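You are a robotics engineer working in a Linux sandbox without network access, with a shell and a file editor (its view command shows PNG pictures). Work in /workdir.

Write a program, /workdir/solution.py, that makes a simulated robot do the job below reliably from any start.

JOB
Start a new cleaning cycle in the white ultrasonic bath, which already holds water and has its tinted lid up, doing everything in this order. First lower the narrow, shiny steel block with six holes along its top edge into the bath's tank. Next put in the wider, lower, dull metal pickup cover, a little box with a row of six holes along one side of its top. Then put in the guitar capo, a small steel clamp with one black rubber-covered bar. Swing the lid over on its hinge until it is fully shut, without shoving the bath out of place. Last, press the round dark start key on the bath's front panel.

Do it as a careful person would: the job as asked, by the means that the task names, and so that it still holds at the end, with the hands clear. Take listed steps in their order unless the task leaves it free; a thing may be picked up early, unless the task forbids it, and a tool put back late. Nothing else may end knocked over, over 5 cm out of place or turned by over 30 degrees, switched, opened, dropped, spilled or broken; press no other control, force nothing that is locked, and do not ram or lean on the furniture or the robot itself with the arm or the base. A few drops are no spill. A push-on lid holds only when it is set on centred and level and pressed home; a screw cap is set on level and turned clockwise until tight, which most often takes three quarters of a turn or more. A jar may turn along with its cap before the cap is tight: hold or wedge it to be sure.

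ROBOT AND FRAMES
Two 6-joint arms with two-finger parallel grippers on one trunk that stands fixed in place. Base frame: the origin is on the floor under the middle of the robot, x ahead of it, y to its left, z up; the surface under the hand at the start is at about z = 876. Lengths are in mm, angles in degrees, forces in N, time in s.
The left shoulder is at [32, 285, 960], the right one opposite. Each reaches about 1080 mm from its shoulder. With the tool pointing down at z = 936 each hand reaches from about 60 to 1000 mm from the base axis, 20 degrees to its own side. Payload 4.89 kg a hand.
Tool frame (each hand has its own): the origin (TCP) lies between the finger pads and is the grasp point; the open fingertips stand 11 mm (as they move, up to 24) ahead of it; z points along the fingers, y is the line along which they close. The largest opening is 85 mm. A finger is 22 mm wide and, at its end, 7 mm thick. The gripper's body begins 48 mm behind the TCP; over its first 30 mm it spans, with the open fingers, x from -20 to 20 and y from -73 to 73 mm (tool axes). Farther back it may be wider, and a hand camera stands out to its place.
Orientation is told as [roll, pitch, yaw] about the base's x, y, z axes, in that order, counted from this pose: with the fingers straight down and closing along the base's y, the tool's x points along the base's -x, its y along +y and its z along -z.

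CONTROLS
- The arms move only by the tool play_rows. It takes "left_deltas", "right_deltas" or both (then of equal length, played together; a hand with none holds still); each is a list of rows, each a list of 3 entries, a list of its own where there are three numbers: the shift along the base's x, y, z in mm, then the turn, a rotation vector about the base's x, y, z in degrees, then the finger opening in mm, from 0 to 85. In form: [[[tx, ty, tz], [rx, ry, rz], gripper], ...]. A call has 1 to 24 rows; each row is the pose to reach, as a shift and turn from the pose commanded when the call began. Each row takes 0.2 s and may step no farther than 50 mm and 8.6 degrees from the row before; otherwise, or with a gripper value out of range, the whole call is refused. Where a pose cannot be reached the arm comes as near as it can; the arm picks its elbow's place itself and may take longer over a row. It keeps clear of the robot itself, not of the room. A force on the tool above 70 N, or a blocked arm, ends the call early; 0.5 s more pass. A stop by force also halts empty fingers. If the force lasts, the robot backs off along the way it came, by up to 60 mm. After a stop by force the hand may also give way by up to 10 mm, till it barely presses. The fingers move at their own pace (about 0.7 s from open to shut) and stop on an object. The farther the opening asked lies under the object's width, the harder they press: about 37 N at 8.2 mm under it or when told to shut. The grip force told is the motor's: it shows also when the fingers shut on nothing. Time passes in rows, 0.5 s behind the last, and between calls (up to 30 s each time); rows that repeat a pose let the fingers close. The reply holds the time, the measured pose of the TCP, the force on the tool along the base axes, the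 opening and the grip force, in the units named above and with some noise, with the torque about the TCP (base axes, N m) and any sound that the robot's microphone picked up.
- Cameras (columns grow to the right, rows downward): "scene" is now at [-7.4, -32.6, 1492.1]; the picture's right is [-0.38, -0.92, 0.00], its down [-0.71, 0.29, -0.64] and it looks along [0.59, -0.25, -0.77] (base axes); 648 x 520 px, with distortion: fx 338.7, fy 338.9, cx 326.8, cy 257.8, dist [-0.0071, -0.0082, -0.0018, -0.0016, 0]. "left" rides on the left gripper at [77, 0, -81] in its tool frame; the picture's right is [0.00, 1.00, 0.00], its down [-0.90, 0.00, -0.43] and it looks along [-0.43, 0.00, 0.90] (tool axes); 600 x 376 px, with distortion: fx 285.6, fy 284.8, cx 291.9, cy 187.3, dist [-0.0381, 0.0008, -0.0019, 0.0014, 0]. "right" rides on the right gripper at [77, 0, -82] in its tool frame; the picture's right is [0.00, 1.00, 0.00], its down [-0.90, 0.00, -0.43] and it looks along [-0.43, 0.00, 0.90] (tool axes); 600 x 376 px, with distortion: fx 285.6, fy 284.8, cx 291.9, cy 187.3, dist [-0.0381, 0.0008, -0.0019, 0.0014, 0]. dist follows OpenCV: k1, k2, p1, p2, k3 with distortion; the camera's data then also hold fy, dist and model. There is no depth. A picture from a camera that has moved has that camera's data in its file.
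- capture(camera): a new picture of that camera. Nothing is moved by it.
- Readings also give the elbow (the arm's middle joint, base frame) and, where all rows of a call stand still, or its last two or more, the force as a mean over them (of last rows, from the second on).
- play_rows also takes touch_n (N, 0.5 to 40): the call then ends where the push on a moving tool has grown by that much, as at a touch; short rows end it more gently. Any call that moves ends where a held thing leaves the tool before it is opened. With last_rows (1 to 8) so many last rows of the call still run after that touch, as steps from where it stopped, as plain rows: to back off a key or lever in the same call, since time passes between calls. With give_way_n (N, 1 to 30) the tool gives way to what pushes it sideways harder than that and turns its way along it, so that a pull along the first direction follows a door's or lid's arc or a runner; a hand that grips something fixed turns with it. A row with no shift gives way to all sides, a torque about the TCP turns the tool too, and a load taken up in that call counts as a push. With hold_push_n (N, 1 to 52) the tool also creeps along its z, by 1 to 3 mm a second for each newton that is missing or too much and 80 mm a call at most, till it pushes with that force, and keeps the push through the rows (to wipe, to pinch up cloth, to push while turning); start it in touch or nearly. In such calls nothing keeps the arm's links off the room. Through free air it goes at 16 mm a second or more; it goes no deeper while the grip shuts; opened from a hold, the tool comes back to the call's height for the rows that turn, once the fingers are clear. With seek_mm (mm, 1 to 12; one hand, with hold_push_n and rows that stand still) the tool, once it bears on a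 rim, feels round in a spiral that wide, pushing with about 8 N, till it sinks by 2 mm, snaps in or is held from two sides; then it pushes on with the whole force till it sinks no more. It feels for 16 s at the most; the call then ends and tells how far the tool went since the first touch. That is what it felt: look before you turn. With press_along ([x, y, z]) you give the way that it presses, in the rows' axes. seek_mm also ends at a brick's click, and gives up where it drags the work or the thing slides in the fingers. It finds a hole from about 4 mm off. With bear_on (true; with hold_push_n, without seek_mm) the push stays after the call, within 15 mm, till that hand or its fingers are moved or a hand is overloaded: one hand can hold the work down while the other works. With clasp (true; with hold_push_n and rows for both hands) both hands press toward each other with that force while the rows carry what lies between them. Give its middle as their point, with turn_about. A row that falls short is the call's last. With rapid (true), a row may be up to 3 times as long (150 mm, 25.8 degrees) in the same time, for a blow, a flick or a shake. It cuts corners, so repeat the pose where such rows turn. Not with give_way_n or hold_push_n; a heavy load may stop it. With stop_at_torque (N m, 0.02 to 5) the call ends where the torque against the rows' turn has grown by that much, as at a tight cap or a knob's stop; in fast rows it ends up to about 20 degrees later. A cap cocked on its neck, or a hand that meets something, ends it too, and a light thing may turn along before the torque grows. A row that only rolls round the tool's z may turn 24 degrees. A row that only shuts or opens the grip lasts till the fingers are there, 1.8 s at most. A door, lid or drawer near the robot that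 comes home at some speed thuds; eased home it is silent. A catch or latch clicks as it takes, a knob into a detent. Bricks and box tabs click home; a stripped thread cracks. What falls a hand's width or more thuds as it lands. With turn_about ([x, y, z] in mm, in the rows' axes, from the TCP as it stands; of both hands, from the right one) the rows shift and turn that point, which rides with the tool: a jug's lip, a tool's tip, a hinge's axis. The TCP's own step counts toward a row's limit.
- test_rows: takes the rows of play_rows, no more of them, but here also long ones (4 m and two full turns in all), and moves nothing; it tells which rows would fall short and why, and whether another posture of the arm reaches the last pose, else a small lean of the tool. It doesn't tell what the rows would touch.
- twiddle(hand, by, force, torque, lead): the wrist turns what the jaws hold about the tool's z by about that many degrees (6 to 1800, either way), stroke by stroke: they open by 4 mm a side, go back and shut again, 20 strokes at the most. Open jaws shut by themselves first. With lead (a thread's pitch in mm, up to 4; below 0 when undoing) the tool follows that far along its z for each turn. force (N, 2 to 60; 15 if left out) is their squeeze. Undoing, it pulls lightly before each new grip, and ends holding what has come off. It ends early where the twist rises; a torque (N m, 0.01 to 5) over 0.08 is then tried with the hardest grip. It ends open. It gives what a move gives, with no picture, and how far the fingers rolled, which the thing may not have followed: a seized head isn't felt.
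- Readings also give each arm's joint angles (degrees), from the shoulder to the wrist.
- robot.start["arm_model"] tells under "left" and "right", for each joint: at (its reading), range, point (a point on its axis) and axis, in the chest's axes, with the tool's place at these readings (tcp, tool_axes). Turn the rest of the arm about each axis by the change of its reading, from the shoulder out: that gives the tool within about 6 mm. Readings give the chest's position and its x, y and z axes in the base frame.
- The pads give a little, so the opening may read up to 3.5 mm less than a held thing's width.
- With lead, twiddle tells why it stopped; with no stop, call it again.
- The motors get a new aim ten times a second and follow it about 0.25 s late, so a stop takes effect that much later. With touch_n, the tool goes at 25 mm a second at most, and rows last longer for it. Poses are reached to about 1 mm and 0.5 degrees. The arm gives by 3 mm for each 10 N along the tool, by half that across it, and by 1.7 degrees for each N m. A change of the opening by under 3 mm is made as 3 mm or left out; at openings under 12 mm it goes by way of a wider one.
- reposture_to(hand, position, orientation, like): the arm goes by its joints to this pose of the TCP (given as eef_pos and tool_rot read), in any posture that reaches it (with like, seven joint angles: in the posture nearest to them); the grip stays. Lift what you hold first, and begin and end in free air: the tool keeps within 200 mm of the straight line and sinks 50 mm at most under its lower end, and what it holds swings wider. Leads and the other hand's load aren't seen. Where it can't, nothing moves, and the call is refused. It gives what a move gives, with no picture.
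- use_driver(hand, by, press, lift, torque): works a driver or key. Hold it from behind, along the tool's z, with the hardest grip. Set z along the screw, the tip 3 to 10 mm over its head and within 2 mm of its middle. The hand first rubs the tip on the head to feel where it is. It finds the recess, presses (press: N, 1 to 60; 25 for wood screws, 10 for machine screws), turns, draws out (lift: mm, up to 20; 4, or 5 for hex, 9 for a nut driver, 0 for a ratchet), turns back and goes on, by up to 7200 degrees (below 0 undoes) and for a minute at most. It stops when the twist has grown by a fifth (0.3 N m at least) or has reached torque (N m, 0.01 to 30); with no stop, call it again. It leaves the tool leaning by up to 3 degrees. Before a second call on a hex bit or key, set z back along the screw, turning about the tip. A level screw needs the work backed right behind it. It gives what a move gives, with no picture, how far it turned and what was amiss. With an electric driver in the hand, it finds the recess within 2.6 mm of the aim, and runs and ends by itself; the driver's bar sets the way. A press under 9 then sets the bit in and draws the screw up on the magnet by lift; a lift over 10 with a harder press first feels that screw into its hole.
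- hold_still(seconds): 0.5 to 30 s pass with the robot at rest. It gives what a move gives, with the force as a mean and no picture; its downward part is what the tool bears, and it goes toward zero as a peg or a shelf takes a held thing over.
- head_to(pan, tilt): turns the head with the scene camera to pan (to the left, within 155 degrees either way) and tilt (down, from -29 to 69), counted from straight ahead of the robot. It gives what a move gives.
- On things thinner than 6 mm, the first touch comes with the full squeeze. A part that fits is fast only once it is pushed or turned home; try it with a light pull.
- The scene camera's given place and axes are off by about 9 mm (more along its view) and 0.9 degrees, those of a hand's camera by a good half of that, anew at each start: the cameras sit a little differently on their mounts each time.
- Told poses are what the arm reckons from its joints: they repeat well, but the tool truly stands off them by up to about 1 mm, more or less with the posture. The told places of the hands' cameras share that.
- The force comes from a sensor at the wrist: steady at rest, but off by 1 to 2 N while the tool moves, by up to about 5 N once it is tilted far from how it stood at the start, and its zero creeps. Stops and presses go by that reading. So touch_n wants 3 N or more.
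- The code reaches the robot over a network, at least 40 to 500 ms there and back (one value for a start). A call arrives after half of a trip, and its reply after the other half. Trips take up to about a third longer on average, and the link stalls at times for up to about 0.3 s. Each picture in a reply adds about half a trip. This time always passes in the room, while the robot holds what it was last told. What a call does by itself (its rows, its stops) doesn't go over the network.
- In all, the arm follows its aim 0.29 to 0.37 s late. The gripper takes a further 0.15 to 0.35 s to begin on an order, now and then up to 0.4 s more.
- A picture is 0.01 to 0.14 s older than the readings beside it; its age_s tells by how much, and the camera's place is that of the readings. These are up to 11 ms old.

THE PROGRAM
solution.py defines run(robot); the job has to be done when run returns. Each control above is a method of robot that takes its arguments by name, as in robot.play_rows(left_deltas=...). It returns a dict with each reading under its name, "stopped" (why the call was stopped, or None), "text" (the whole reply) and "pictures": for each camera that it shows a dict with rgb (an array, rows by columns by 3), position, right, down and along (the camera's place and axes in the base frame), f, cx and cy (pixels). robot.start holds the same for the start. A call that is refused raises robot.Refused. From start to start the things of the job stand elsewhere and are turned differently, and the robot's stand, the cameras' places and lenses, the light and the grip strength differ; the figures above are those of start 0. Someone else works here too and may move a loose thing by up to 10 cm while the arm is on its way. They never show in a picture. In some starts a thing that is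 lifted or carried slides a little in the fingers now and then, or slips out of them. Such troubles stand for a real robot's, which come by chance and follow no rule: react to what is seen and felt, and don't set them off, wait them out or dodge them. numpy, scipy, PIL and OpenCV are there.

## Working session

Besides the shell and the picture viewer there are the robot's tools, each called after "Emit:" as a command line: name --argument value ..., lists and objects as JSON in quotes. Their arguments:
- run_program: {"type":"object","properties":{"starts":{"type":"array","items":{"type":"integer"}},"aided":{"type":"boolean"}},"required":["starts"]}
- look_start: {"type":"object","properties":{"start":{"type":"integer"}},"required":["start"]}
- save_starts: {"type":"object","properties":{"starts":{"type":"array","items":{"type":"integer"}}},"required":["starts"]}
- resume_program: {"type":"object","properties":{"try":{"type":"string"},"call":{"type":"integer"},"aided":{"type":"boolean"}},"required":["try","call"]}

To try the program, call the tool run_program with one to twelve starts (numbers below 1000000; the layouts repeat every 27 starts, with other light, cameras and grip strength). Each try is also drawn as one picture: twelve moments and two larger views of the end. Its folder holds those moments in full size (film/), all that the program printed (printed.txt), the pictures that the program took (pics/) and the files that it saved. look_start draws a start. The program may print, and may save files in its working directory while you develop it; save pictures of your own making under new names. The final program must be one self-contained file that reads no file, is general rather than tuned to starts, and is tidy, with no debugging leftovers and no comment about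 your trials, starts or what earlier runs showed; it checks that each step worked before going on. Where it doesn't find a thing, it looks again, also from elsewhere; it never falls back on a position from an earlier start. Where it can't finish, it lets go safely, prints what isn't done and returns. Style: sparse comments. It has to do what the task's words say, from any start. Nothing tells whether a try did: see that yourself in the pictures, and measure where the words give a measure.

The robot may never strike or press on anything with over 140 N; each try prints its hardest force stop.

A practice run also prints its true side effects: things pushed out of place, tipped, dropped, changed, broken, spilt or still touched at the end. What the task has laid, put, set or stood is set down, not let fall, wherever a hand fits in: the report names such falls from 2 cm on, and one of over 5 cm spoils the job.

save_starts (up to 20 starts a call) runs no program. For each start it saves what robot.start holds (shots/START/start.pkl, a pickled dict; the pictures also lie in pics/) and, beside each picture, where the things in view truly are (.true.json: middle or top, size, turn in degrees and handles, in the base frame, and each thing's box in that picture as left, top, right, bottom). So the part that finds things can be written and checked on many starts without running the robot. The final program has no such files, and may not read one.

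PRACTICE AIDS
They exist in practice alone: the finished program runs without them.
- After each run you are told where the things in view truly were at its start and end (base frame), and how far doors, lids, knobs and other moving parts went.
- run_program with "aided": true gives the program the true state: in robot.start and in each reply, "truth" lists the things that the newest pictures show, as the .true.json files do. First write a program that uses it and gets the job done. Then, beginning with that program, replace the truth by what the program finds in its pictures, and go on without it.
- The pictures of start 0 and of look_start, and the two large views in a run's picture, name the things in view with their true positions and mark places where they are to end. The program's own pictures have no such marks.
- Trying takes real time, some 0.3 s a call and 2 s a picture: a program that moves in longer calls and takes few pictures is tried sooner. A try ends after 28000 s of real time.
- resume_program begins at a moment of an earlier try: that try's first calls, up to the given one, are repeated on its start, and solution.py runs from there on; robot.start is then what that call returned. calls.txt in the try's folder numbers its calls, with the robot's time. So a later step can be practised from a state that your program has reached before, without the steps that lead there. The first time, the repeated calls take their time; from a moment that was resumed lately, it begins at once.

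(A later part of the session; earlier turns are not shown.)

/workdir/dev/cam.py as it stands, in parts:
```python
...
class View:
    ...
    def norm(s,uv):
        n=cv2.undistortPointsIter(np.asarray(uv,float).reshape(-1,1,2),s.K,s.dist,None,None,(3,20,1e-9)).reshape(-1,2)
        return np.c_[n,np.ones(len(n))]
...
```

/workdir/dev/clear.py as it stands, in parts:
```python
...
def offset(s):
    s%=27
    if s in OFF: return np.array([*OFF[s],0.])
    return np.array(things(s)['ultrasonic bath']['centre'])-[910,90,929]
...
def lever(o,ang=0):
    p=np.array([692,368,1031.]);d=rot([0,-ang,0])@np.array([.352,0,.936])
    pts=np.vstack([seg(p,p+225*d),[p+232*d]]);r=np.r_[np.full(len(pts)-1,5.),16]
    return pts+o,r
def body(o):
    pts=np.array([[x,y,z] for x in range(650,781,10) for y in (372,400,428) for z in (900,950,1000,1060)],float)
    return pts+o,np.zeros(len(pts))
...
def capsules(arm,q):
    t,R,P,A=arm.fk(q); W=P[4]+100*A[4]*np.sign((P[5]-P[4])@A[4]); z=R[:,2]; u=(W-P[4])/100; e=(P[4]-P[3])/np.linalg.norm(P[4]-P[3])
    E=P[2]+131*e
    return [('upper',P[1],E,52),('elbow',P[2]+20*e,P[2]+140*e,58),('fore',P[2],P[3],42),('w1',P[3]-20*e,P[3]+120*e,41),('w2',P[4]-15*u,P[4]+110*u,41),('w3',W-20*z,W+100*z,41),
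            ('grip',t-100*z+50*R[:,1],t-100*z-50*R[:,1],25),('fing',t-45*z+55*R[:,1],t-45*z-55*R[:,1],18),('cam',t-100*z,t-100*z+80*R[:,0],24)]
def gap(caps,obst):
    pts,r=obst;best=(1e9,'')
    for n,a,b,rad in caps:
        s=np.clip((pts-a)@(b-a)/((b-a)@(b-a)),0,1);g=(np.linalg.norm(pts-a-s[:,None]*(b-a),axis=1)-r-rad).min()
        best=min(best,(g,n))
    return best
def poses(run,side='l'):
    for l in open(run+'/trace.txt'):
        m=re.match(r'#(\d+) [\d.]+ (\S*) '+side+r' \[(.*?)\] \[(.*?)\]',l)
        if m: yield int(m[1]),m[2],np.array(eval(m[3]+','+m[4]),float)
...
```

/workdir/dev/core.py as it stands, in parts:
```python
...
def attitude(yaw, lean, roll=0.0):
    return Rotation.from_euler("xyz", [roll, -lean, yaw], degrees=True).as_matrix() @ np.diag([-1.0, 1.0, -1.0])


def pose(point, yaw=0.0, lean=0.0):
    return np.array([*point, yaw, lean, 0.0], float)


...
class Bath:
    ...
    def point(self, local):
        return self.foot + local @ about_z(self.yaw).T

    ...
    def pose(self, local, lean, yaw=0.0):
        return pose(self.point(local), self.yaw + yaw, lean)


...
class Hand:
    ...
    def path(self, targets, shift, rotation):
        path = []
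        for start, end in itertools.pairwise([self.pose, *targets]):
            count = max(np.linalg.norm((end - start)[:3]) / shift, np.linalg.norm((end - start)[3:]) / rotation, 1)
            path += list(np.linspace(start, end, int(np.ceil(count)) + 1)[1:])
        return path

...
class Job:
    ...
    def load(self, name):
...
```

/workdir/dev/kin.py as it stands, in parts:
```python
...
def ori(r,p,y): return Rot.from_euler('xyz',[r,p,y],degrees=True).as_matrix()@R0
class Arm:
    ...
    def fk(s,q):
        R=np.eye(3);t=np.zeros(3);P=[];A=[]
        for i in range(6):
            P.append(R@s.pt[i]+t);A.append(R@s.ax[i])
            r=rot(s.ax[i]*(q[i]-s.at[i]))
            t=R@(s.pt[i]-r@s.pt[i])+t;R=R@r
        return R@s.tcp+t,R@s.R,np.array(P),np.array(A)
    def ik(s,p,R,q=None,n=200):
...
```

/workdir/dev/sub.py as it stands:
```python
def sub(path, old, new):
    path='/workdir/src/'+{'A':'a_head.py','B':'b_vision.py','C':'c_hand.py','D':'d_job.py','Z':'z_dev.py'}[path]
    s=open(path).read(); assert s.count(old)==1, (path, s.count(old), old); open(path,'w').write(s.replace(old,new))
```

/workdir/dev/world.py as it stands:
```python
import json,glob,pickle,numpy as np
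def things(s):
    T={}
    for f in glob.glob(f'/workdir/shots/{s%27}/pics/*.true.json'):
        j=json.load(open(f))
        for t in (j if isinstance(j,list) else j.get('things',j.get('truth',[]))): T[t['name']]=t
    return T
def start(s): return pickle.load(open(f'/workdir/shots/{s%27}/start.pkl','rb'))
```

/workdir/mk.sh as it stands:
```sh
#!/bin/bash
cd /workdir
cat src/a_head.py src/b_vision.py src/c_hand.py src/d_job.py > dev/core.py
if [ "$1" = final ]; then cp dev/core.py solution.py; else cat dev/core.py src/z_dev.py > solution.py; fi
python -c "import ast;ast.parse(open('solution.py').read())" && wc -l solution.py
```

```bash
cd /workdir; for r in 016_start127 030_start532 031_start532 040_start613; do echo $r; grep -E "least_lean|lower<load" runs/$r/trace.txt | grep -v pic | head -7 | cut -c1-120; done; cd dev; cat > t_613.py <<'E'
from clear import *
import pickle
for run in ('031_start532','040_start613'):
    d=pickle.load(open(f'/workdir/runs/{run}/log.pkl','rb')); s=d['start']
    print(run,s['chest position'],s['chest axes'],s['left_joint angles'])
    a=Arm(s,'left');o=offset(19);q=None
    for n,tag,p in poses('/workdir/runs/'+run):
        q,e=a.ik(p[:3],ori(*p[3:]),q,100)
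        if tag.startswith('lower') and p[2]<1030 and n<70:
            c=capsules(a,q); P=a.fk(q)[2]
            print(n,p,q,[(k[0],round(gap([k],lever(o))[0]),round(gap([k],body(o))[0])) for k in c[2:5]]); print('   ',P[2],P[3],P[4])
E
python t_613.py
```

```text
016_start127
    least_lean 25
#47 69.9 lower<load l [764.9, 40.0, 1045.9] [0.0, -25.0, 0.0] F [-1.2, -2.0, -2.8] w 14.0 40.2 
#49 72.8 lower<load l [909.1, 38.9, 1021.7] [0.0, -25.0, -0.5] F [-1.1, -1.4, -2.6] w 14.0 40.0 
#50 75.4 lower<load l [908.1, 38.6, 986.2] [0.0, -25.2, -0.2] F [-1.3, -1.9, -2.7] w 14.0 39.7 
#51 78.2 lower<load l [907.5, 37.6, 974.9] [0.0, -25.1, -0.2] F [-1.3, -1.7, -2.5] w 14.0 39.6 stopped in row 11 (left h
#52 80.0 lower<load l [908.0, 37.9, 975.0] [0.0, -25.2, -0.4] F [-1.3, -1.6, -0.1] w 19.7 0.0 
    least_lean 25
030_start532
    least_lean 25
    least_lean 25
#81 104.2 lower<load l [766.1, -8.3, 1022.8] [-0.1, -25.0, -0.2] F [-0.1, -0.7, -2.5] w 36.0 24.6 
#83 106.8 lower<load l [909.8, 0.6, 996.7] [-0.1, -25.0, -0.2] F [0.2, -0.8, -2.8] w 36.0 24.4 
#84 109.4 lower<load l [909.9, 0.7, 960.5] [-0.1, -25.0, 0.3] F [0.2, -0.7, -1.9] w 36.0 24.2 
#85 111.4 lower<load l [909.6, 0.8, 954.5] [-0.1, -24.9, 0.3] F [-0.4, -0.6, -1.8] w 36.0 24.8 stopped in row 7 (left ha
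#86 113.2 lower<load l [909.6, 0.7, 954.5] [-0.1, -24.9, 0.3] F [-0.5, -0.7, -0.3] w 40.8 0.0 
031_start532
    least_lean 25
#47 63.6 lower<load l [447.4, 37.5, 988.1] [0.0, -24.9, 0.2] F [-0.2, -1.0, -0.3] w 0.0 20.5 stopped in row 12 (left han
    least_lean 25
#89 115.6 lower<load l [765.9, -8.0, 1023.9] [0.5, -25.1, -0.5] F [-0.1, -0.7, -2.3] w 36.0 25.0 
#91 118.2 lower<load l [909.7, 0.0, 997.3] [0.0, -25.0, -0.3] F [0.5, -0.9, -2.0] w 36.0 25.2 
#92 120.9 lower<load l [910.1, 1.1, 960.9] [0.0, -24.9, -0.3] F [0.4, -1.1, -2.5] w 36.0 24.6 
#93 122.7 lower<load l [910.1, 0.9, 956.8] [0.0, -24.9, -0.4] F [-0.3, -0.9, -2.2] w 36.0 24.7 stopped in row 6 (left ha
040_start613
    least_lean 25
#47 78.6 lower<load l [766.1, 3.4, 1046.8] [0.2, -25.2, -0.4] F [-0.2, 0.5, -2.4] w 14.0 41.9 
#49 81.9 lower<load l [910.5, 38.8, 1020.6] [0.2, -25.2, -0.4] F [-0.4, 0.1, -2.3] w 14.0 42.2 
  ODD #50 lower<load the left forearm leant on something, up to 11 N
#50 84.7 lower<load l [909.0, 37.6, 985.9] [-0.3, -25.0, 0.2] F [-0.2, 0.6, -2.6] w 14.0 41.7 
  ODD #51 lower<load the left forearm leant on something, up to 18 N
#51 87.9 lower<load l [909.5, 36.1, 976.0] [-0.4, -25.3, 0.1] F [0.1, 0.8, -2.4] w 14.0 41.5 stopped in row 11 (left han
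031_start532 [-0.0, 0.1, 960.0] [[1.0, -0.0002, 0.0], [0.0002, 1.0, 0.0], [0.0, 0.0, 1.0]] [20.7, -1.7, 0.0, 81.8, 80.3, 90.0, 20.6]
47 [447.  38. 988.   0. -25.   0.] [ 37.   5. 118. 143. 105.  35.] [('fore', 333, 290), ('w1', 320, 277), ('w2', 402, 370)]
    [  83.  394. 1384.] [ 347.  195. 1173.] [ 271.   94. 1173.]
040_start613 [-0.1, 0.2, 959.8] [[1.0, 0.0, 0.0], [0.0, 1.0, 0.0], [0.0, 0.0, 1.0]] [32.1, -2.1, 0.0, 78.7, 76.6, 90.0, 32.1]
49 [ 910.   39. 1021.    0.  -25.   -0.] [ 18.  54.  37. 115.  98.  16.] [('fore', 28, 107), ('w1', 16, 112), ('w2', 156, 200)]
    [ 386.  308. 1208.] [ 759.  188. 1199.] [ 721.   67. 1199.]
50 [909.  38. 986.  -0. -25.   0.] [ 18.  55.  41. 120.  97.  16.] [('fore', 25, 85), ('w1', 19, 83), ('w2', 154, 183)]
    [ 388.  307. 1206.] [ 759.  187. 1165.] [ 720.   67. 1165.]
51 [910.  36. 976.  -0. -25.   0.] [ 18.  55.  42. 122.  97.  16.] [('fore', 24, 78), ('w1', 21, 74), ('w2', 154, 179)]
    [ 389.  306. 1204.] [ 758.  187. 1154.] [ 719.   66. 1154.]
52 [909.  37. 975.  -0. -25.   0.] [ 18.  55.  42. 121.  97.  16.] [('fore', 24, 78), ('w1', 21, 74), ('w2', 154, 180)]
    [ 389.  306. 1204.] [ 759.  187. 1154.] [ 720.   66. 1154.]
```

```bash
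cd /workdir; python - <<'E'
import cv2,numpy as np
ims=[cv2.resize(cv2.imread(p)[60:300,60:380],None,fx=2.8,fy=2.8,interpolation=cv2.INTER_CUBIC) for p in ('runs/040_start613/film/04_90s.png','runs/040_start613/film/11_397s.png')]
cv2.imwrite('/tmp/a.jpg',np.hstack(ims))
E
```

```text
(no output)
```

View /tmp/a.jpg

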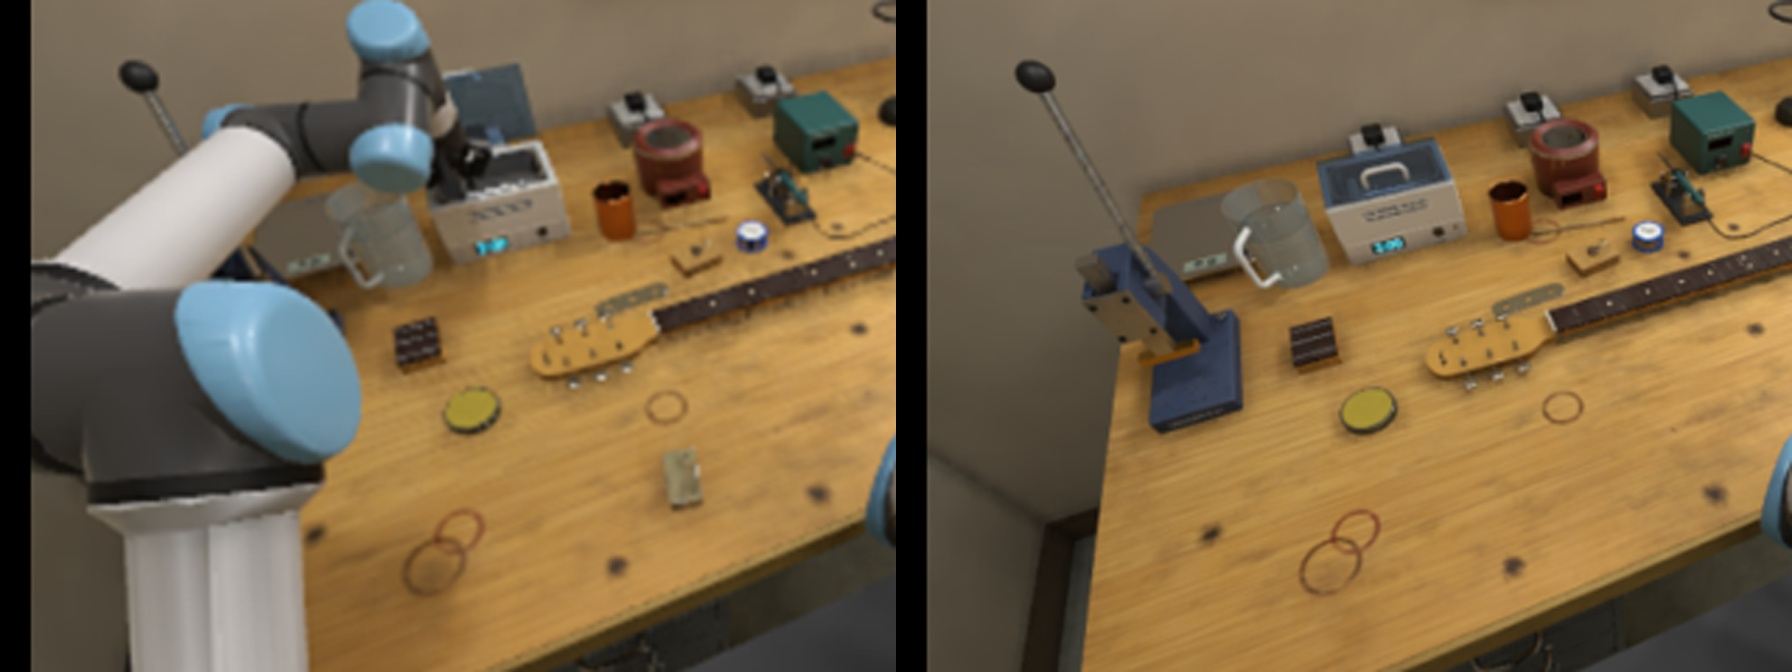

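```bash
cd /workdir/dev; cat > t_613b.py <<'E'
from clear import *
from core import attitude, Bath, about_z
def cyl_gap(a,q,obst,out=66,rad=43):
    t,R,P,A=a.fk(q); e=(P[4]-P[3])/np.linalg.norm(P[4]-P[3]); pts,r=obst
    d=pts-P[3]; s=d@e; rr=np.linalg.norm(d-s[:,None]*e,axis=1)
    ds=np.maximum(-out-s,s-100); dr=rr-rad
    g=np.where((ds>0)&(dr>0),np.hypot(ds,dr),np.maximum(ds,dr))-r
    return min(g.min(),gap(capsules(a,q)[2:3],obst)[0])
def bath(s):
    t=things(s)['ultrasonic bath']; return Bath(np.array([*t['centre'][:2],876.]),t['yaw']+90)
if __name__=='__main__':
  for s in range(27):
    a=Arm(start(s),'left');o=offset(s);b=bath(s)
    def ik(loc,lean,yaw=0,roll=0):
        p=b.pose(np.array(loc),lean,yaw); return a.ik(p[:3],attitude(p[3],p[4],roll),[18,54,37,115,98,16],300)
    def least(pts):
        for lean in range(23,45,2):
            if all((lambda q,e:e<1 and q[2]>8)(*ik(p,lean)) for p in pts): return lean
    l=least([[8,48,172],[8,-20,152],[12,-35,85]]); l2=least([[8,-48,172],[8,20,152]])
    def g(y,lean,yaw=0,roll=0): return round(min(cyl_gap(a,ik([0,y,z],lean,yaw,roll)[0],lever(o)) for z in (167,145,120,100)))
    print(s,b.foot[:2],round(b.yaw),'lean',l,l2,'now',g(50,l),'yaw8',g(50,l,8),'roll+6',g(50-5,l,0,6),'roll-6',g(50+5,l,0,-6),'y24',g(24.5,l),'y6',g(6.5,l))
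E
python t_613b.py
```

```text
0 [960.  90.] 0 lean 27 31 now 10 yaw8 24 roll+6 37 roll-6 -13 y24 33 y6 49
1 [910. 190.] 0 lean 23 23 now 16 yaw8 28 roll+6 44 roll-6 -7 y24 39 y6 56
2 [966.  65.] -12 lean 27 31 now 7 yaw8 19 roll+6 32 roll-6 -5 y24 28 y6 43
3 [910.  90.] 0 lean 23 23 now 7 yaw8 19 roll+6 33 roll-6 -20 y24 29 y6 45
4 [910. 140.] 0 lean 23 23 now 12 yaw8 24 roll+6 39 roll-6 -16 y24 35 y6 51
5 [910.  90.] 0 lean 23 23 now 7 yaw8 19 roll+6 33 roll-6 -20 y24 29 y6 45
6 [960.  90.] 0 lean 27 31 now 11 yaw8 24 roll+6 38 roll-6 -13 y24 33 y6 49
7 [954. 353.] 6 lean 23 23 now 75 yaw8 87 roll+6 103 roll-6 49 y24 99 y6 115
8 [969. 373.] 5 lean 23 23 now 57 yaw8 69 roll+6 85 roll-6 29 y24 80 y6 97
9 [910. 140.] 0 lean 23 23 now 12 yaw8 24 roll+6 39 roll-6 -16 y24 35 y6 51
10 [910.  90.] 0 lean 23 23 now 7 yaw8 18 roll+6 33 roll-6 -20 y24 29 y6 45
11 [960.  40.] 0 lean 31 37 now 8 yaw8 22 roll+6 34 roll-6 -18 y24 30 y6 45
12 [960. 140.] 0 lean 23 25 now 13 yaw8 24 roll+6 40 roll-6 -15 y24 36 y6 52
13 [960.  40.] 0 lean 31 37 now 8 yaw8 22 roll+6 34 roll-6 -18 y24 30 y6 45
14 [910.  90.] 0 lean 23 23 now 7 yaw8 19 roll+6 33 roll-6 -20 y24 29 y6 45
15 [947.  78.] -2 lean 23 29 now 8 yaw8 19 roll+6 34 roll-6 -17 y24 30 y6 46
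16 [910. 140.] 0 lean 23 23 now 12 yaw8 24 roll+6 39 roll-6 -16 y24 35 y6 51
17 [910.  40.] 0 lean 23 25 now 2 yaw8 13 roll+6 27 roll-6 -25 y24 23 y6 38
18 [910.  40.] 0 lean 23 25 now 2 yaw8 13 roll+6 27 roll-6 -25 y24 23 y6 38
19 [910. -10.] 0 lean 27 33 now -1 yaw8 12 roll+6 25 roll-6 -24 y24 21 y6 36
20 [910. 140.] 0 lean 23 23 now 12 yaw8 24 roll+6 39 roll-6 -16 y24 35 y6 51
21 [960.  90.] 0 lean 27 31 now 11 yaw8 24 roll+6 38 roll-6 -13 y24 33 y6 49
22 [910. 390.] 0 lean 23 23 now 45 yaw8 56 roll+6 70 roll-6 23 y24 67 y6 80
23 [910.  40.] 0 lean 23 25 now 2 yaw8 13 roll+6 27 roll-6 -25 y24 23 y6 38
24 [910.  40.] 0 lean 23 25 now 2 yaw8 13 roll+6 27 roll-6 -25 y24 23 y6 38
25 [910.  90.] 0 lean 23 23 now 7 yaw8 19 roll+6 33 roll-6 -20 y24 29 y6 45
26 [910. 140.] 0 lean 23 23 now 12 yaw8 24 roll+6 39 roll-6 -16 y24 35 y6 51
```

```bash
cd /workdir/dev; cat > clear2.py <<'E'
from t_613b import *
import multiprocessing as mp
def one(run):
    s=int(run.split('start')[1]);a=Arm(start(s),'left');o=offset(s);q=None;prev=None;W={};O=dict(lever=lever(o),body=body(o))
    for n,tag,p in poses(run):
        for pp in ([p] if prev is None else np.linspace(prev,p,2+int(np.linalg.norm(p[:3]-prev[:3])/30))[1:]):
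            q,e=a.ik(pp[:3],ori(*pp[3:]),q,40)
            for k,ob in O.items():
                g=min(cyl_gap(a,q,ob),gap(capsules(a,q),ob)[0]);key=(k,tag.split('<')[0]+('' if (pp==p).all() else '~'))
                if g<W.get(key,(35,))[0]: W[key]=(g,n)
        prev=p
    return os.path.basename(run)+f" {s%27} "+' '.join(f"{k[0]}/{k[1]}:{v[0]:.0f}#{v[1]}" for k,v in sorted(W.items(),key=lambda kv:kv[1][0]))
if __name__=='__main__':
    with mp.Pool() as P:
        for l in P.map(one,sorted(sum([glob.glob('/workdir/runs/'+x) for x in sys.argv[1:]],[]))): print(l)
E
python clear2.py '031*' '033*' '037*' '040*' '036_start553'
```

```text
031_start513 0 lever/lower:12#49 lever/load:13#53 lever/load~:14#53 lever/lower~:15#50 lever/overview~:24#54 lever/make_room:33#81
031_start514 1 lever/lower:18#48 lever/load:20#52 lever/lower~:25#49 lever/load~:26#52 lever/overview~:33#53
031_start516 3 lever/lower:7#48 lever/load:9#52 lever/lower~:11#49 lever/load~:12#52 lever/overview~:20#53 lever/make_room:30#79
031_start517 4 lever/lower:14#48 lever/load:14#52 lever/load~:19#52 lever/lower~:19#49 lever/overview~:25#53
031_start518 5 lever/lower:8#48 lever/load:9#52 lever/lower~:12#49 lever/load~:12#52 lever/overview~:21#53 lever/make_room:30#79
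031_start519 6 lever/lower:11#49 lever/load:12#53 lever/lower~:13#50 lever/load~:13#53 lever/overview~:23#54 lever/make_room:32#82
031_start520 7 
031_start521 8 
031_start522 9 lever/lower:14#48 lever/load:14#52 lever/lower~:19#49 lever/load~:19#52 lever/overview~:26#53
031_start523 10 lever/lower:6#48 lever/load:8#52 lever/lower~:11#49 lever/load~:12#52 lever/overview~:19#53 lever/make_room:30#79
031_start525 12 lever/load:13#52 lever/lower:14#48 lever/load~:19#52 lever/lower~:19#49 lever/overview~:25#53
031_start532 19 lever/load:21#132 lever/load~:23#132 lever/make_room:25#131 lever/overview~:29#133 lever/lower:35#91 lever/lower~:35#92
033_start526 13 
033_start535 22 
033_start540 0 lever/inspect:-1#161 lever/inspect~:20#176 lever/fell_in~:20#181 lever/park~:21#230
033_start541 1 
033_start542 2 lever/lower~:8#174 lever/overview~:9#179 lever/lower:17#174 lever/recover~:18#51 lever/load:19#178 lever/pick:21#71 lever/pick~:22#73 lever/lift~:25#135 lever/lift:25#135 lever/load~:28#178
033_start543 3 lever/pick:27#126 lever/lift~:27#127 lever/pick~:27#125 lever/make_room:31#328 lever/lift:32#127
036_start553 13 lever/lower:-2#386 lever/recover:-2#387 lever/pick:-1#212 lever/pick~:6#212 lever/recover~:7#213 lever/load~:10#95 lever/lower~:11#92 lever/load:11#95 body/pick:16#290 lever/drag_clear:20#275 body/drag_clear~:22#276 body/drag_clear:23#275 lever/overview~:23#96 lever/drag_clear~:24#276 body/pick~:25#290 body/lift~:26#292 lever/make_room:28#301
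037_start554 14 lever/load:6#80 lever/lower:7#76 lever/load~:9#80 lever/lower~:11#77 lever/overview~:17#81 lever/pick:20#132 lever/pick~:21#131 lever/lift~:23#133 lever/make_room:31#163 body/pick:33#131
037_start555 15 
037_start556 16 
037_start557 17 lever/make_room:26#363
037_start558 18 lever/make_room:25#166 lever/load:33#108
037_start559 19 
040_start613 19 lever/lower:-0#50 lever/load~:0#53 lever/load:0#53 lever/lower~:1#50 lever/overview~:11#54 lever/make_room:26#81
```

```bash
cd /workdir/dev; cat > e3.py <<'E'
from sub import sub
sub('A','''def pose(point, yaw=0.0, lean=0.0):
    return np.array([*point, yaw, lean, 0.0], float)
''','''def pose(point, yaw=0.0, lean=0.0, roll=0.0):
    return np.array([*point, yaw, lean, roll], float)
''')
sub('A','''    def pose(self, local, lean, yaw=0.0):
        return pose(self.point(local), self.yaw + yaw, lean)
''','''    def pose(self, local, lean, yaw=0.0, roll=0.0):
        return pose(self.point(local), self.yaw + yaw, lean, roll)
''')
sub('D','''        """Carries the held part down the lane and sets it on the tank's floor."""
        def foot_at(x, y, z):
            return self.bath.pose(np.array([x, y, z]) - held.offset, held.lean)

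        hand, held = self.main, self.main.held
''','''        """Carries the held part down the lane and sets it on the tank's floor."""
        def foot_at(x, y, z):
            return self.bath.pose(np.array([x, y, z]) - offset, held.lean, yaw, roll)

        hand, held = self.main, self.main.held
        # At the tank's left end the hand tilts inward, to keep the wrist off the tall tools there.
        roll = 6 if slot > 25 else 0
        yaw = -roll * np.sin(np.radians(held.lean))
        offset = attitude(yaw, held.lean, roll) @ attitude(0, held.lean).T @ held.offset
''')
E
python e3.py; cd ..; ./mk.sh; cd dev; python - <<'E'
from core import *
np.set_printoptions(precision=3,suppress=True)
for lean in (23,31):
    print(Rotation.from_matrix(attitude(-6*np.sin(np.radians(lean)),lean,6)@attitude(0,lean).T).as_rotvec(degrees=True))
from t_613b import *
for s in (19,17,11,2,3):
    a=Arm(start(s),'left');o=offset(s);b=bath(s);l={19:25,17:23,11:31,2:27,3:23}[s]
    print(s,[round(cyl_gap(a,a.ik(b.point(np.array([0,45,z])),attitude(b.yaw-6*np.sin(np.radians(l)),l,6),[18,54,37,115,98,16],300)[0],lever(o))) for z in (167,145,120,100)])
E
```

```text
1372 solution.py
[ 5.521 -0.113  0.002]
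[ 5.141 -0.139  0.002]
19 [19, 20, 22, 22]
17 [24, 24, 27, 26]
11 [31, 31, 29, 28]
2 [28, 36, 43, 48]
3 [30, 30, 34, 33]
```

Emit:
run_program --starts '[613,611,605,623]' --aided true

```text
start 613: the program ran to its end; ended at 400 s after 206 calls; force stops 0; side effects: none; picture: runs/041_start613/film.png
truly, at the start (base frame, mm): tremolo block middle [335.0, 20.0, 894.0], turned 82.0 degrees; ultrasonic bath middle [910.0, -10.0, 929.0], turned -90.0 degrees; pickup cover middle [338.0, -111.0, 885.0], turned 168.0 degrees; capo middle [624.0, -943.0, 885.0], turned -90.0 degrees; bath lid middle [962.0, -10.0, 1052.0], turned to 75.0 degrees (shut 0.0, open 100.0); start key middle [842.0, -60.0, 902.0], slid to -0.0 (shut 0.0, open 2.0); guitar neck middle [580.0, -307.0, 891.0], turned 90.0 degrees; fourth tuning key middle [527.0, -30.0, 886.0], turned to -0.0 degrees (shut 0.0, open 360.0); oiling tin middle [540.0, 100.0, 882.0], turned -90.0 degrees; fifth tuning key middle [527.0, -66.0, 886.0], turned to -0.0 degrees (shut 0.0, open 360.0); sixth tuning key middle [527.0, -102.0, 886.0], turned to -0.0 degrees (shut 0.0, open 360.0); press lever middle [734.0, 268.0, 1142.0], turned to -0.0 degrees (shut 0.0, open 110.0); jack soldering jig middle [700.0, -270.0, 891.0], turned -80.0 degrees; press ram middle [670.0, 300.0, 1012.0], slid to 0.0 (shut 0.0, open 24.0); third tuning key middle [633.0, -30.0, 886.0], turned to 0.0 degrees (shut 0.0, open 360.0); solder spool middle [704.0, -378.0, 890.0], turned -130.0 degrees
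truly, at the end (base frame, mm): tremolo block middle [917.0, 39.0, 943.0], turned 0.0 degrees; ultrasonic bath middle [911.0, -10.0, 929.0], turned -90.0 degrees; bath lid middle [909.0, -10.0, 986.0], turned to -0.0 degrees (shut 0.0, open 100.0); start key middle [843.0, -60.0, 902.0], slid to -0.0 (shut 0.0, open 2.0); felt rubbing block middle [520.0, -710.0, 891.0], turned -10.0 degrees
truly, parts that move: bath lid turns from 0 (shut) to 100 (open) degrees: 75 at the start, -0 to 75 on the way, -0 at the end; start key slides from 0 (shut) to 2 (open) mm: -0 at the start, -0 to 1.5 on the way, -0 at the end; fourth tuning key turns from 0 (shut) to 360 (open) degrees: -0 at the start, -0 to -0 on the way, -0 at the end; fifth tuning key turns from 0 (shut) to 360 (open) degrees: -0 at the start, -0 to -0 on the way, -0 at the end; sixth tuning key turns from 0 (shut) to 360 (open) degrees: -0 at the start, -0 to -0 on the way, -0 at the end; press lever turns from 0 (shut) to 110 (open) degrees: -0 at the start, -0 to -0 on the way, -0 at the end; press ram slides from 0 (shut) to 24 (open) mm: 0 at the start, 0 to 0 on the way, 0 at the end; third tuning key turns from 0 (shut) to 360 (open) degrees: 0 at the start, 0 to 0 on the way, 0 at the end
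Done.

start 611: the program ran to its end; ended at 343 s after 202 calls; force stops 0; side effects: none; picture: runs/041_start611/film.png
truly, at the start (base frame, mm): tremolo block middle [281.0, -77.0, 894.0], turned 138.0 degrees; ultrasonic bath middle [910.0, 40.0, 929.0], turned -90.0 degrees; pickup cover middle [371.0, 139.0, 885.0], turned 70.0 degrees; capo middle [507.0, -749.0, 885.0], turned 170.0 degrees; bath lid middle [962.0, 40.0, 1052.0], turned to 75.0 degrees (shut 0.0, open 100.0); start key middle [842.0, -10.0, 902.0], slid to -0.0 (shut 0.0, open 2.0); guitar neck middle [580.0, -257.0, 891.0], turned 90.0 degrees; sixth tuning key middle [527.0, -52.0, 886.0], turned to -0.0 degrees (shut 0.0, open 360.0); press lever middle [734.0, 318.0, 1142.0], turned to -0.0 degrees (shut 0.0, open 110.0)
truly, at the end (base frame, mm): tremolo block middle [915.0, 91.0, 943.0], turned -179.0 degrees; ultrasonic bath middle [912.0, 40.0, 929.0], turned -89.0 degrees; bath lid middle [910.0, 40.0, 986.0], turned to -0.0 degrees (shut 0.0, open 100.0); start key middle [844.0, -11.0, 902.0], slid to -0.0 (shut 0.0, open 2.0); felt rubbing block middle [520.0, -660.0, 891.0], turned -10.0 degrees; press ram middle [670.0, 350.0, 1012.0], slid to 0.0 (shut 0.0, open 24.0)
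truly, parts that move: bath lid turns from 0 (shut) to 100 (open) degrees: 75 at the start, -0 to 75 on the way, -0 at the end; start key slides from 0 (shut) to 2 (open) mm: -0 at the start, -0 to 1.5 on the way, -0 at the end; sixth tuning key turns from 0 (shut) to 360 (open) degrees: -0 at the start, -0 to -0 on the way, -0 at the end; press lever turns from 0 (shut) to 110 (open) degrees: -0 at the start, -0 to -0 on the way, -0 at the end; capo jaw turns from 10 (shut) to -8 (open) degrees: -0 at the start, -0 to -0 on the way, 0 at the end; fourth tuning key turns from 0 (shut) to 360 (open) degrees: -0 at the start, -0 to -0 on the way, -0 at the end; fifth tuning key turns from 0 (shut) to 360 (open) degrees: -0 at the start, -0 to -0 on the way, -0 at the end; third tuning key turns from 0 (shut) to 360 (open) degrees: 0 at the start, 0 to 0 on the way, 0 at the end
Done.

start 605: the program ran to its end; ended at 368 s after 229 calls; force stops 0; side effects: none; picture: runs/041_start605/film.png
truly, at the start (base frame, mm): tremolo block middle [427.0, -255.0, 894.0], turned -78.0 degrees; ultrasonic bath middle [960.0, 40.0, 929.0], turned -90.0 degrees; pickup cover middle [345.0, 144.0, 885.0], turned -6.0 degrees; capo middle [517.0, -772.0, 885.0], turned 103.0 degrees; bath lid middle [1012.0, 40.0, 1052.0], turned to 75.0 degrees (shut 0.0, open 100.0); start key middle [892.0, -10.0, 902.0], slid to -0.0 (shut 0.0, open 2.0); guitar neck middle [630.0, -257.0, 891.0], turned 90.0 degrees; sixth tuning key middle [577.0, -52.0, 886.0], turned to -0.0 degrees (shut 0.0, open 360.0); fifth tuning key middle [577.0, -16.0, 886.0], turned to -0.0 degrees (shut 0.0, open 360.0); jack soldering jig middle [750.0, -220.0, 891.0], turned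 -80.0 degrees; solder spool middle [754.0, -328.0, 890.0], turned -130.0 degrees; control plate middle [710.0, -100.0, 877.0], turned -86.0 degrees; first tuning key middle [683.0, -52.0, 886.0], turned to 0.0 degrees (shut 0.0, open 360.0); fourth tuning key middle [577.0, 20.0, 886.0], turned to -0.0 degrees (shut 0.0, open 360.0)
truly, at the end (base frame, mm): tremolo block middle [961.0, 91.0, 943.0], turned 1.0 degrees; ultrasonic bath middle [960.0, 39.0, 929.0], turned -90.0 degrees; bath lid middle [958.0, 39.0, 986.0], turned to -0.0 degrees (shut 0.0, open 100.0); start key middle [892.0, -11.0, 902.0], slid to -0.0 (shut 0.0, open 2.0); felt rubbing block middle [570.0, -660.0, 891.0], turned -10.0 degrees
truly, parts that move: bath lid turns from 0 (shut) to 100 (open) degrees: 75 at the start, -0 to 75 on the way, -0 at the end; start key slides from 0 (shut) to 2 (open) mm: -0 at the start, -0 to 1.5 on the way, -0 at the end; sixth tuning key turns from 0 (shut) to 360 (open) degrees: -0 at the start, -0 to -0 on the way, -0 at the end; fifth tuning key turns from 0 (shut) to 360 (open) degrees: -0 at the start, -0 to -0 on the way, -0 at the end; first tuning key turns from 0 (shut) to 360 (open) degrees: 0 at the start, 0 to 0 on the way, 0 at the end; fourth tuning key turns from 0 (shut) to 360 (open) degrees: -0 at the start, -0 to -0 on the way, -0 at the end; capo jaw turns from 10 (shut) to -8 (open) degrees: -0 at the start, -0 to -0 on the way, -0 at the end; third tuning key turns from 0 (shut) to 360 (open) degrees: 0 at the start, 0 to 0 on the way, 0 at the end
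Done.

start 623: the program ran to its end; ended at 447 s after 245 calls; force stops 0; side effects: none; picture: runs/041_start623/film.png
truly, at the start (base frame, mm): tremolo block middle [361.0, -90.0, 894.0], turned -90.0 degrees; ultrasonic bath middle [966.0, 65.0, 929.0], turned -102.0 degrees; pickup cover middle [373.0, 253.0, 885.0], turned 94.0 degrees; capo middle [567.0, -721.0, 885.0], turned 173.0 degrees; bath lid middle [1016.0, 54.0, 1052.0], turned to 74.0 degrees (shut 0.0, open 100.0); start key middle [889.0, 31.0, 902.0], slid to -0.0 (shut 0.0, open 2.0); fourth tuning key middle [527.0, 70.0, 886.0], turned to -0.0 degrees (shut 0.0, open 360.0)
truly, at the end (base frame, mm): tremolo block middle [981.0, 114.0, 943.0], turned -13.0 degrees; ultrasonic bath middle [966.0, 65.0, 929.0], turned -102.0 degrees; bath lid middle [964.0, 65.0, 986.0], turned to -0.0 degrees (shut 0.0, open 100.0); start key middle [889.0, 31.0, 902.0], slid to -0.0 (shut 0.0, open 2.0); felt rubbing block middle [520.0, -610.0, 891.0], turned -10.0 degrees; press ram middle [670.0, 400.0, 1012.0], slid to 0.0 (shut 0.0, open 24.0); press lever middle [734.0, 368.0, 1142.0], turned to -0.0 degrees (shut 0.0, open 110.0)
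truly, parts that move: bath lid turns from 0 (shut) to 100 (open) degrees: 74 at the start, -0 to 74 on the way, -0 at the end; start key slides from 0 (shut) to 2 (open) mm: -0 at the start, -0 to 1.5 on the way, -0 at the end; fourth tuning key turns from 0 (shut) to 360 (open) degrees: -0 at the start, -0 to -0 on the way, -0 at the end; capo jaw turns from 10 (shut) to -8 (open) degrees: -0 at the start, -0 to -0 on the way, 0 at the end; fifth tuning key turns from 0 (shut) to 360 (open) degrees: -0 at the start, -0 to -0 on the way, -0 at the end; sixth tuning key turns from 0 (shut) to 360 (open) degrees: -0 at the start, -0 to -0 on the way, -0 at the end; third tuning key turns from 0 (shut) to 360 (open) degrees: 0 at the start, 0 to 0 on the way, 0 at the end; second tuning key turns from 0 (shut) to 360 (open) degrees: 0 at the start, 0 to 0 on the way, 0 at the end
Trouble: the steel block slipped out of the fingers.
Trouble: the pickup cover is not where it was.
Done.
```

```bash
cd /workdir; for r in 613 611 605 623; do echo == $r; grep -B1 "TRUE ultrasonic" runs/041_start$r/trace.txt | cut -c1-190 | tail -n +3; grep -A1 -E "lower<load l|^#[0-9]+ [0-9.]+ load l" runs/041_start$r/trace.txt | grep -v "^--" | head -12 | tail -8| cut -c1-130; done; cd dev; python clear2.py '041*'
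```

```text
== 613
--
#203 388.4 press_key l [820.6, -60.7, 914.9] [0.3, -35.0, -12.5] F [-3.6, 0.1, 0.0] w 0.0 34.0 
      TRUE ultrasonic bath [911.0, -10.0, 929.0] -90.0 0
#50 86.7 lower<load l [909.0, 34.1, 984.4] [6.1, -25.1, -2.4] F [-0.1, 0.5, -2.4] w 14.0 41.8 
      TRUE tremolo block [916.0, 37.0, 953.0] 0.0 6
#51 89.3 lower<load l [909.3, 33.3, 975.5] [5.9, -25.0, -2.4] F [0.2, 0.9, -2.4] w 14.0 41.7 stopped in row 9 (left hand): the for
      TRUE tremolo block [916.0, 36.0, 944.0] 0.0 5
#52 91.2 lower<load l [909.4, 33.5, 975.7] [5.9, -25.0, -2.3] F [0.3, 1.1, -0.1] w 19.4 0.5 
      TRUE tremolo block [917.0, 38.0, 943.0] 0.0 1
#53 93.0 load l [909.4, 33.2, 1018.1] [5.9, -24.9, -2.3] F [-0.1, 0.5, -1.2] w 19.4 0.0 
      TRUE tremolo block [917.0, 38.0, 943.0] 0.0 0
== 611
--
      TRUE tremolo block [915.0, 91.0, 943.0] -179.0 0
      TRUE ultrasonic bath [912.0, 40.0, 929.0] -89.0 0
#49 72.6 lower<load l [910.6, 84.4, 984.3] [6.4, -23.2, -2.6] F [-0.2, 0.0, -2.1] w 14.1 24.9 
      TRUE tremolo block [914.0, 87.0, 952.0] 180.0 6
#50 74.8 lower<load l [910.7, 84.2, 976.1] [5.8, -23.0, -2.4] F [-0.6, 0.1, -1.8] w 14.1 25.1 stopped in row 8 (left hand): the fo
      TRUE tremolo block [914.0, 87.0, 944.0] 180.0 5
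#51 76.5 lower<load l [910.7, 84.3, 976.4] [5.8, -23.0, -2.4] F [-0.4, 0.7, 0.7] w 18.9 0.4 
      TRUE tremolo block [914.0, 88.0, 943.0] 180.0 1
#52 78.1 load l [910.3, 84.5, 1017.6] [5.8, -23.0, -2.4] F [0.2, 0.1, -0.3] w 18.9 0.0 
      TRUE tremolo block [914.0, 89.0, 943.0] 180.0 0
== 605
--
      TRUE tremolo block [961.0, 87.0, 943.0] 0.0 0
      TRUE ultrasonic bath [960.0, 39.0, 929.0] -90.0 0
#62 88.0 lower<load l [956.2, 84.3, 985.9] [6.0, -31.1, -2.5] F [2.4, -1.2, -2.6] w 14.0 40.0 
      TRUE tremolo block [962.0, 86.0, 954.0] 1.0 5
#63 90.6 lower<load l [955.9, 85.1, 975.4] [6.0, -31.0, -2.4] F [2.6, -2.0, -1.6] w 14.0 39.7 stopped in row 10 (left hand): the f
      TRUE tremolo block [962.0, 87.0, 944.0] 1.0 5
#64 92.2 lower<load l [956.0, 85.2, 975.5] [6.0, -31.0, -2.5] F [2.2, -0.6, 0.0] w 19.6 0.4 
      TRUE tremolo block [962.0, 88.0, 943.0] 0.0 0
#65 93.8 load l [955.4, 85.3, 1018.8] [6.0, -31.0, -2.5] F [2.7, -2.0, -0.8] w 19.3 0.0 
#66 96.0 overview<tank_filled l [840.0, 37.8, 1156.7] [0.0, -44.8, 0.4] F [3.0, -2.4, -0.9] w 85.1 0.1 
== 623
#68 115.4 lower<load l [973.6, 109.9, 983.2] [6.1, -25.0, -14.6] F [0.2, -1.3, -2.3] w 14.0 29.8 
      TRUE tremolo block [981.0, 112.0, 948.0] -12.0 6
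#69 117.2 lower<load l [973.8, 109.9, 979.8] [6.1, -24.9, -14.6] F [0.0, -1.5, -1.5] w 14.0 29.7 stopped in row 5 (left hand): the
      TRUE tremolo block [981.0, 112.0, 944.0] -12.0 6
#70 119.2 lower<load l [973.0, 109.1, 980.1] [6.2, -25.0, -14.9] F [0.5, -0.9, -0.1] w 19.6 0.0 
      TRUE tremolo block [981.0, 113.0, 943.0] -13.0 0
#71 121.0 load l [973.2, 109.0, 1017.3] [6.1, -25.0, -14.9] F [0.1, -1.4, -0.8] w 19.6 0.0 
      TRUE bath lid [1016.0, 54.0, 1052.0] 73.9
041_start605 11 lever/make_room:28#97 lever/lower:29#64 lever/load~:31#65 lever/lower~:32#62 lever/load:33#65
041_start611 17 lever/load:24#52 lever/lower:24#48 lever/load~:27#52 lever/make_room:27#80 lever/lower~:28#49 lever/overview~:34#53
041_start613 19 lever/lower:21#49 lever/load:23#53 lever/lower~:23#50 lever/load~:23#53 lever/make_room:27#81 lever/overview~:31#54
041_start623 2 lever/overview~:27#72 lever/lower~:29#67 lever/lower:34#67
```

```bash
cd /workdir; for r in 611 605; do n=$(grep -n "TRUE ultrasonic" runs/041_start$r/trace.txt | tail -1 | cut -d: -f1); sed -n "$((n-22)),$((n+3))p" runs/041_start$r/trace.txt | cut -c1-190; echo; done; tail -22 runs/041_start613/trace.txt | cut -c1-170
```

```text
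#183 309.6 press_key l [792.4, -10.4, 914.1] [0.0, -35.2, -12.1] F [0.5, 0.2, -0.8] w 0.0 18.2 
#184 310.9 press_key l [791.6, -10.2, 913.6] [0.0, -35.2, -12.1] F [0.3, 0.4, -0.1] w 0.0 17.8 
#185 313.5 press_key l [813.0, -10.6, 913.6] [0.1, -34.6, -12.1] F [0.1, 0.2, -0.3] w 0.0 18.2 
#186 314.8 press_key l [813.2, -9.4, 913.4] [0.0, -35.1, -12.6] F [-0.1, 0.3, -0.4] w 0.0 18.3 
#187 316.2 press_key l [813.7, -10.5, 913.5] [0.0, -35.1, -12.1] F [0.1, 0.5, -0.5] w 0.0 18.2 
#188 317.6 press_key l [813.6, -10.3, 914.8] [0.0, -35.1, -12.1] F [0.4, 0.4, -0.2] w 0.0 18.2 
#189 318.9 press_key l [815.1, -9.8, 913.6] [0.0, -35.1, -12.1] F [0.7, 0.6, -0.3] w 0.0 18.1 
#190 320.3 press_key l [815.8, -10.2, 913.4] [0.1, -34.6, -12.6] F [-0.2, -0.1, -0.5] w 0.0 18.3 
#191 321.6 press_key l [815.7, -10.2, 913.3] [0.0, -35.1, -12.1] F [-0.4, 0.1, -0.1] w 0.0 18.3 
#192 323.0 press_key l [816.8, -11.0, 914.4] [0.0, -35.1, -12.1] F [-0.1, 0.3, -0.4] w 0.0 18.6 
#193 324.3 press_key l [817.1, -10.0, 913.4] [0.0, -35.1, -12.6] F [-1.2, -0.5, 0.4] w 0.0 18.3 
#194 325.7 press_key l [817.5, -10.3, 914.3] [0.0, -35.1, -12.1] F [-0.8, 0.2, -0.3] w 0.0 18.0 
      TRUE start key [842.0, -10.0, 902.0] 0.1
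#195 327.0 press_key l [818.5, -9.6, 914.3] [0.0, -34.7, -12.1] F [-1.1, 0.2, 0.6] w 0.0 17.8  heard: click
      TRUE start key [843.0, -10.0, 902.0] 1.0
#196 328.4 press_key l [818.9, -9.7, 913.8] [0.0, -35.1, -12.6] F [-0.7, 0.8, -1.0] w 0.0 18.4 
      TRUE start key [843.0, -10.0, 902.0] 1.3
#197 329.8 press_key l [818.9, -11.1, 913.9] [0.0, -35.0, -12.1] F [-1.2, 1.9, -0.7] w 0.0 18.2 
      TRUE start key [843.0, -10.0, 902.0] 1.5
#198 331.1 press_key l [819.1, -11.1, 913.8] [-0.1, -35.1, -12.1] F [-2.8, 0.4, 0.8] w 0.0 18.0 
#199 332.5 press_key l [821.5, -10.6, 913.7] [-0.2, -35.0, -12.2] F [-5.2, -0.9, 0.7] w 0.0 18.3 
      TRUE tremolo block [915.0, 91.0, 943.0] -179.0 0
      TRUE ultrasonic bath [912.0, 40.0, 929.0] -89.0 0
      TRUE pickup cover [913.0, -7.0, 934.0] 5.0 0
      TRUE capo [915.0, 50.0, 930.0] -173.0 0
      TRUE bath lid [910.0, 40.0, 986.0] -0.0

    plan (((0 0) 0 38 7 18.0 6.0) False 31)
#82 114.2 pick<fetch l [337.2, 143.4, 961.2] [-0.1, -31.0, -5.5] F [2.2, -1.5, -0.3] w 56.0 0.0 
#83 pic 23 sight_again<pick
    find_part (pickup cover [345.59 142.52 875.37] -5.45 (70 38 18) False False False)
#84 115.4 pick<fetch l [339.6, 143.5, 956.6] [-0.1, -31.0, -5.5] F [1.7, -2.5, 0.1] w 56.0 0.2 
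#85 118.4 pick<fetch l [338.6, 143.0, 906.9] [0.3, -31.1, -5.3] F [2.3, -1.3, -0.2] w 56.0 0.0 
#86 121.0 pick<fetch l [338.5, 143.0, 906.8] [0.3, -31.1, -5.4] F [2.1, -1.7, 0.5] w 38.1 38.8 
      TRUE pickup cover [345.0, 142.0, 885.0] -6.0 0
#87 122.7 lift<fetch l [338.2, 143.0, 966.7] [0.3, -31.1, -5.3] F [2.2, -1.8, -1.6] w 38.1 39.5 
      TRUE pickup cover [345.0, 142.0, 945.0] -6.0 0
#88 126.7 lower<load l [813.4, 35.4, 1028.0] [0.0, -31.1, 0.2] F [1.6, -1.4, -1.0] w 38.1 39.4 
      TRUE pickup cover [820.0, 34.0, 1006.0] 0.0 0
#89 pic 24 lower<load
    panel_match 0.87
#90 129.5 lower<load l [957.0, 26.6, 1003.1] [0.0, -31.1, 0.2] F [2.6, -1.8, -1.0] w 38.1 39.1 
      TRUE pickup cover [964.0, 25.0, 981.0] 0.0 0
#91 132.1 lower<load l [957.4, 27.5, 965.9] [0.0, -31.1, 0.2] F [2.0, -1.9, 0.1] w 38.1 39.2 
      TRUE pickup cover [964.0, 26.0, 944.0] 0.0 0
#92 134.5 lower<load l [957.2, 26.6, 955.8] [0.1, -30.8, 0.5] F [2.7, -0.5, 0.7] w 38.1 40.1 stopped in row 9 (left hand): the force on the tool changed by as much as was asked; the commande
      TRUE pickup cover [964.0, 25.0, 934.0] 0.0 0
#93 136.3 lower<load l [957.4, 27.1, 956.0] [-0.1, -30.7, 0.6] F [3.1, 0.1, 0.1] w 42.8 0.0 
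      TRUE tremolo block [961.0, 87.0, 943.0] 0.0 0
      TRUE ultrasonic bath [960.0, 39.0, 929.0] -90.0 0
      TRUE bath lid [1012.0, 39.0, 1052.0] 74.8
      TRUE start key [892.0, -11.0, 902.0] -0.0
#94 137.7 make_room<load l [957.4, 26.3, 979.2] [0.1, -30.8, 0.5] F [2.3, -2.0, -1.3] w 43.1 0.0 

#194 374.3 press_key l [814.7, -60.7, 914.6] [-0.1, -35.1, -12.2] F [0.0, 0.5, -0.2] w 0.0 33.6 
#195 375.9 press_key l [815.1, -59.9, 913.6] [-0.1, -35.1, -12.2] F [-0.2, 0.0, 0.0] w 0.0 33.3 
#196 377.4 press_key l [816.8, -60.7, 914.9] [-0.1, -35.1, -11.7] F [0.1, 0.0, -0.4] w 0.0 33.6 
#197 379.0 press_key l [816.7, -60.9, 913.8] [0.5, -35.2, -12.5] F [-0.1, 0.3, 0.2] w 0.0 33.7 
#198 380.6 press_key l [817.3, -59.9, 913.7] [0.0, -34.6, -12.3] F [0.1, 0.5, -0.1] w 0.0 33.4 
#199 382.2 press_key l [817.6, -60.0, 914.7] [-0.1, -35.1, -12.2] F [-1.0, -0.1, -0.2] w 0.0 34.3 
#200 383.7 press_key l [818.1, -60.5, 914.0] [-0.1, -35.1, -12.2] F [-1.3, 0.6, 0.5] w 0.0 33.6  heard: click
      TRUE start key [843.0, -60.0, 902.0] 0.6
#201 385.3 press_key l [818.9, -60.6, 913.9] [-0.1, -35.1, -11.7] F [-1.1, 0.8, -0.4] w 0.0 33.7 
      TRUE start key [843.0, -60.0, 902.0] 1.2
#202 386.9 press_key l [819.3, -60.5, 914.3] [-0.2, -34.9, -12.2] F [-2.4, 0.3, -1.5] w 0.0 33.8 
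      TRUE start key [843.0, -60.0, 902.0] 1.5
#203 388.4 press_key l [820.6, -60.7, 914.9] [0.3, -35.0, -12.5] F [-3.6, 0.1, 0.0] w 0.0 34.0 
      TRUE ultrasonic bath [911.0, -10.0, 929.0] -90.0 0
      TRUE pickup cover [912.0, -57.0, 934.0] -178.0 0
      TRUE capo [916.0, 0.0, 930.0] -173.0 0
      TRUE bath lid [909.0, -10.0, 986.0] -0.0
      TRUE start key [845.0, -60.0, 902.0] 1.5
#204 392.6 press_key l [711.5, -9.2, 1075.6] [-0.2, -29.9, 0.2] F [0.3, 0.1, -0.7] w 0.0 33.8 
      TRUE start key [843.0, -60.0, 902.0] -0.0
#205 393.8 recover l [691.3, -9.5, 1074.8] [-0.2, -30.0, 0.3] F [0.4, 0.6, -0.3] w 0.0 34.1 
#206 399.9 park<leave l [358.9, 559.8, 1246.9] [-0.2, -0.1, -0.4] F [0.5, -0.4, 0.4] w 85.0 0.0 
```

```bash
cd /workdir; ./mk.sh final; awk 'length>120' solution.py; grep -c "Spy\|truth" solution.py; cp solution.py dev/solution_042.py; mkdir -p dev/src_042; cp src/*.py dev/src_042/
```

```text
1253 solution.py
0
```

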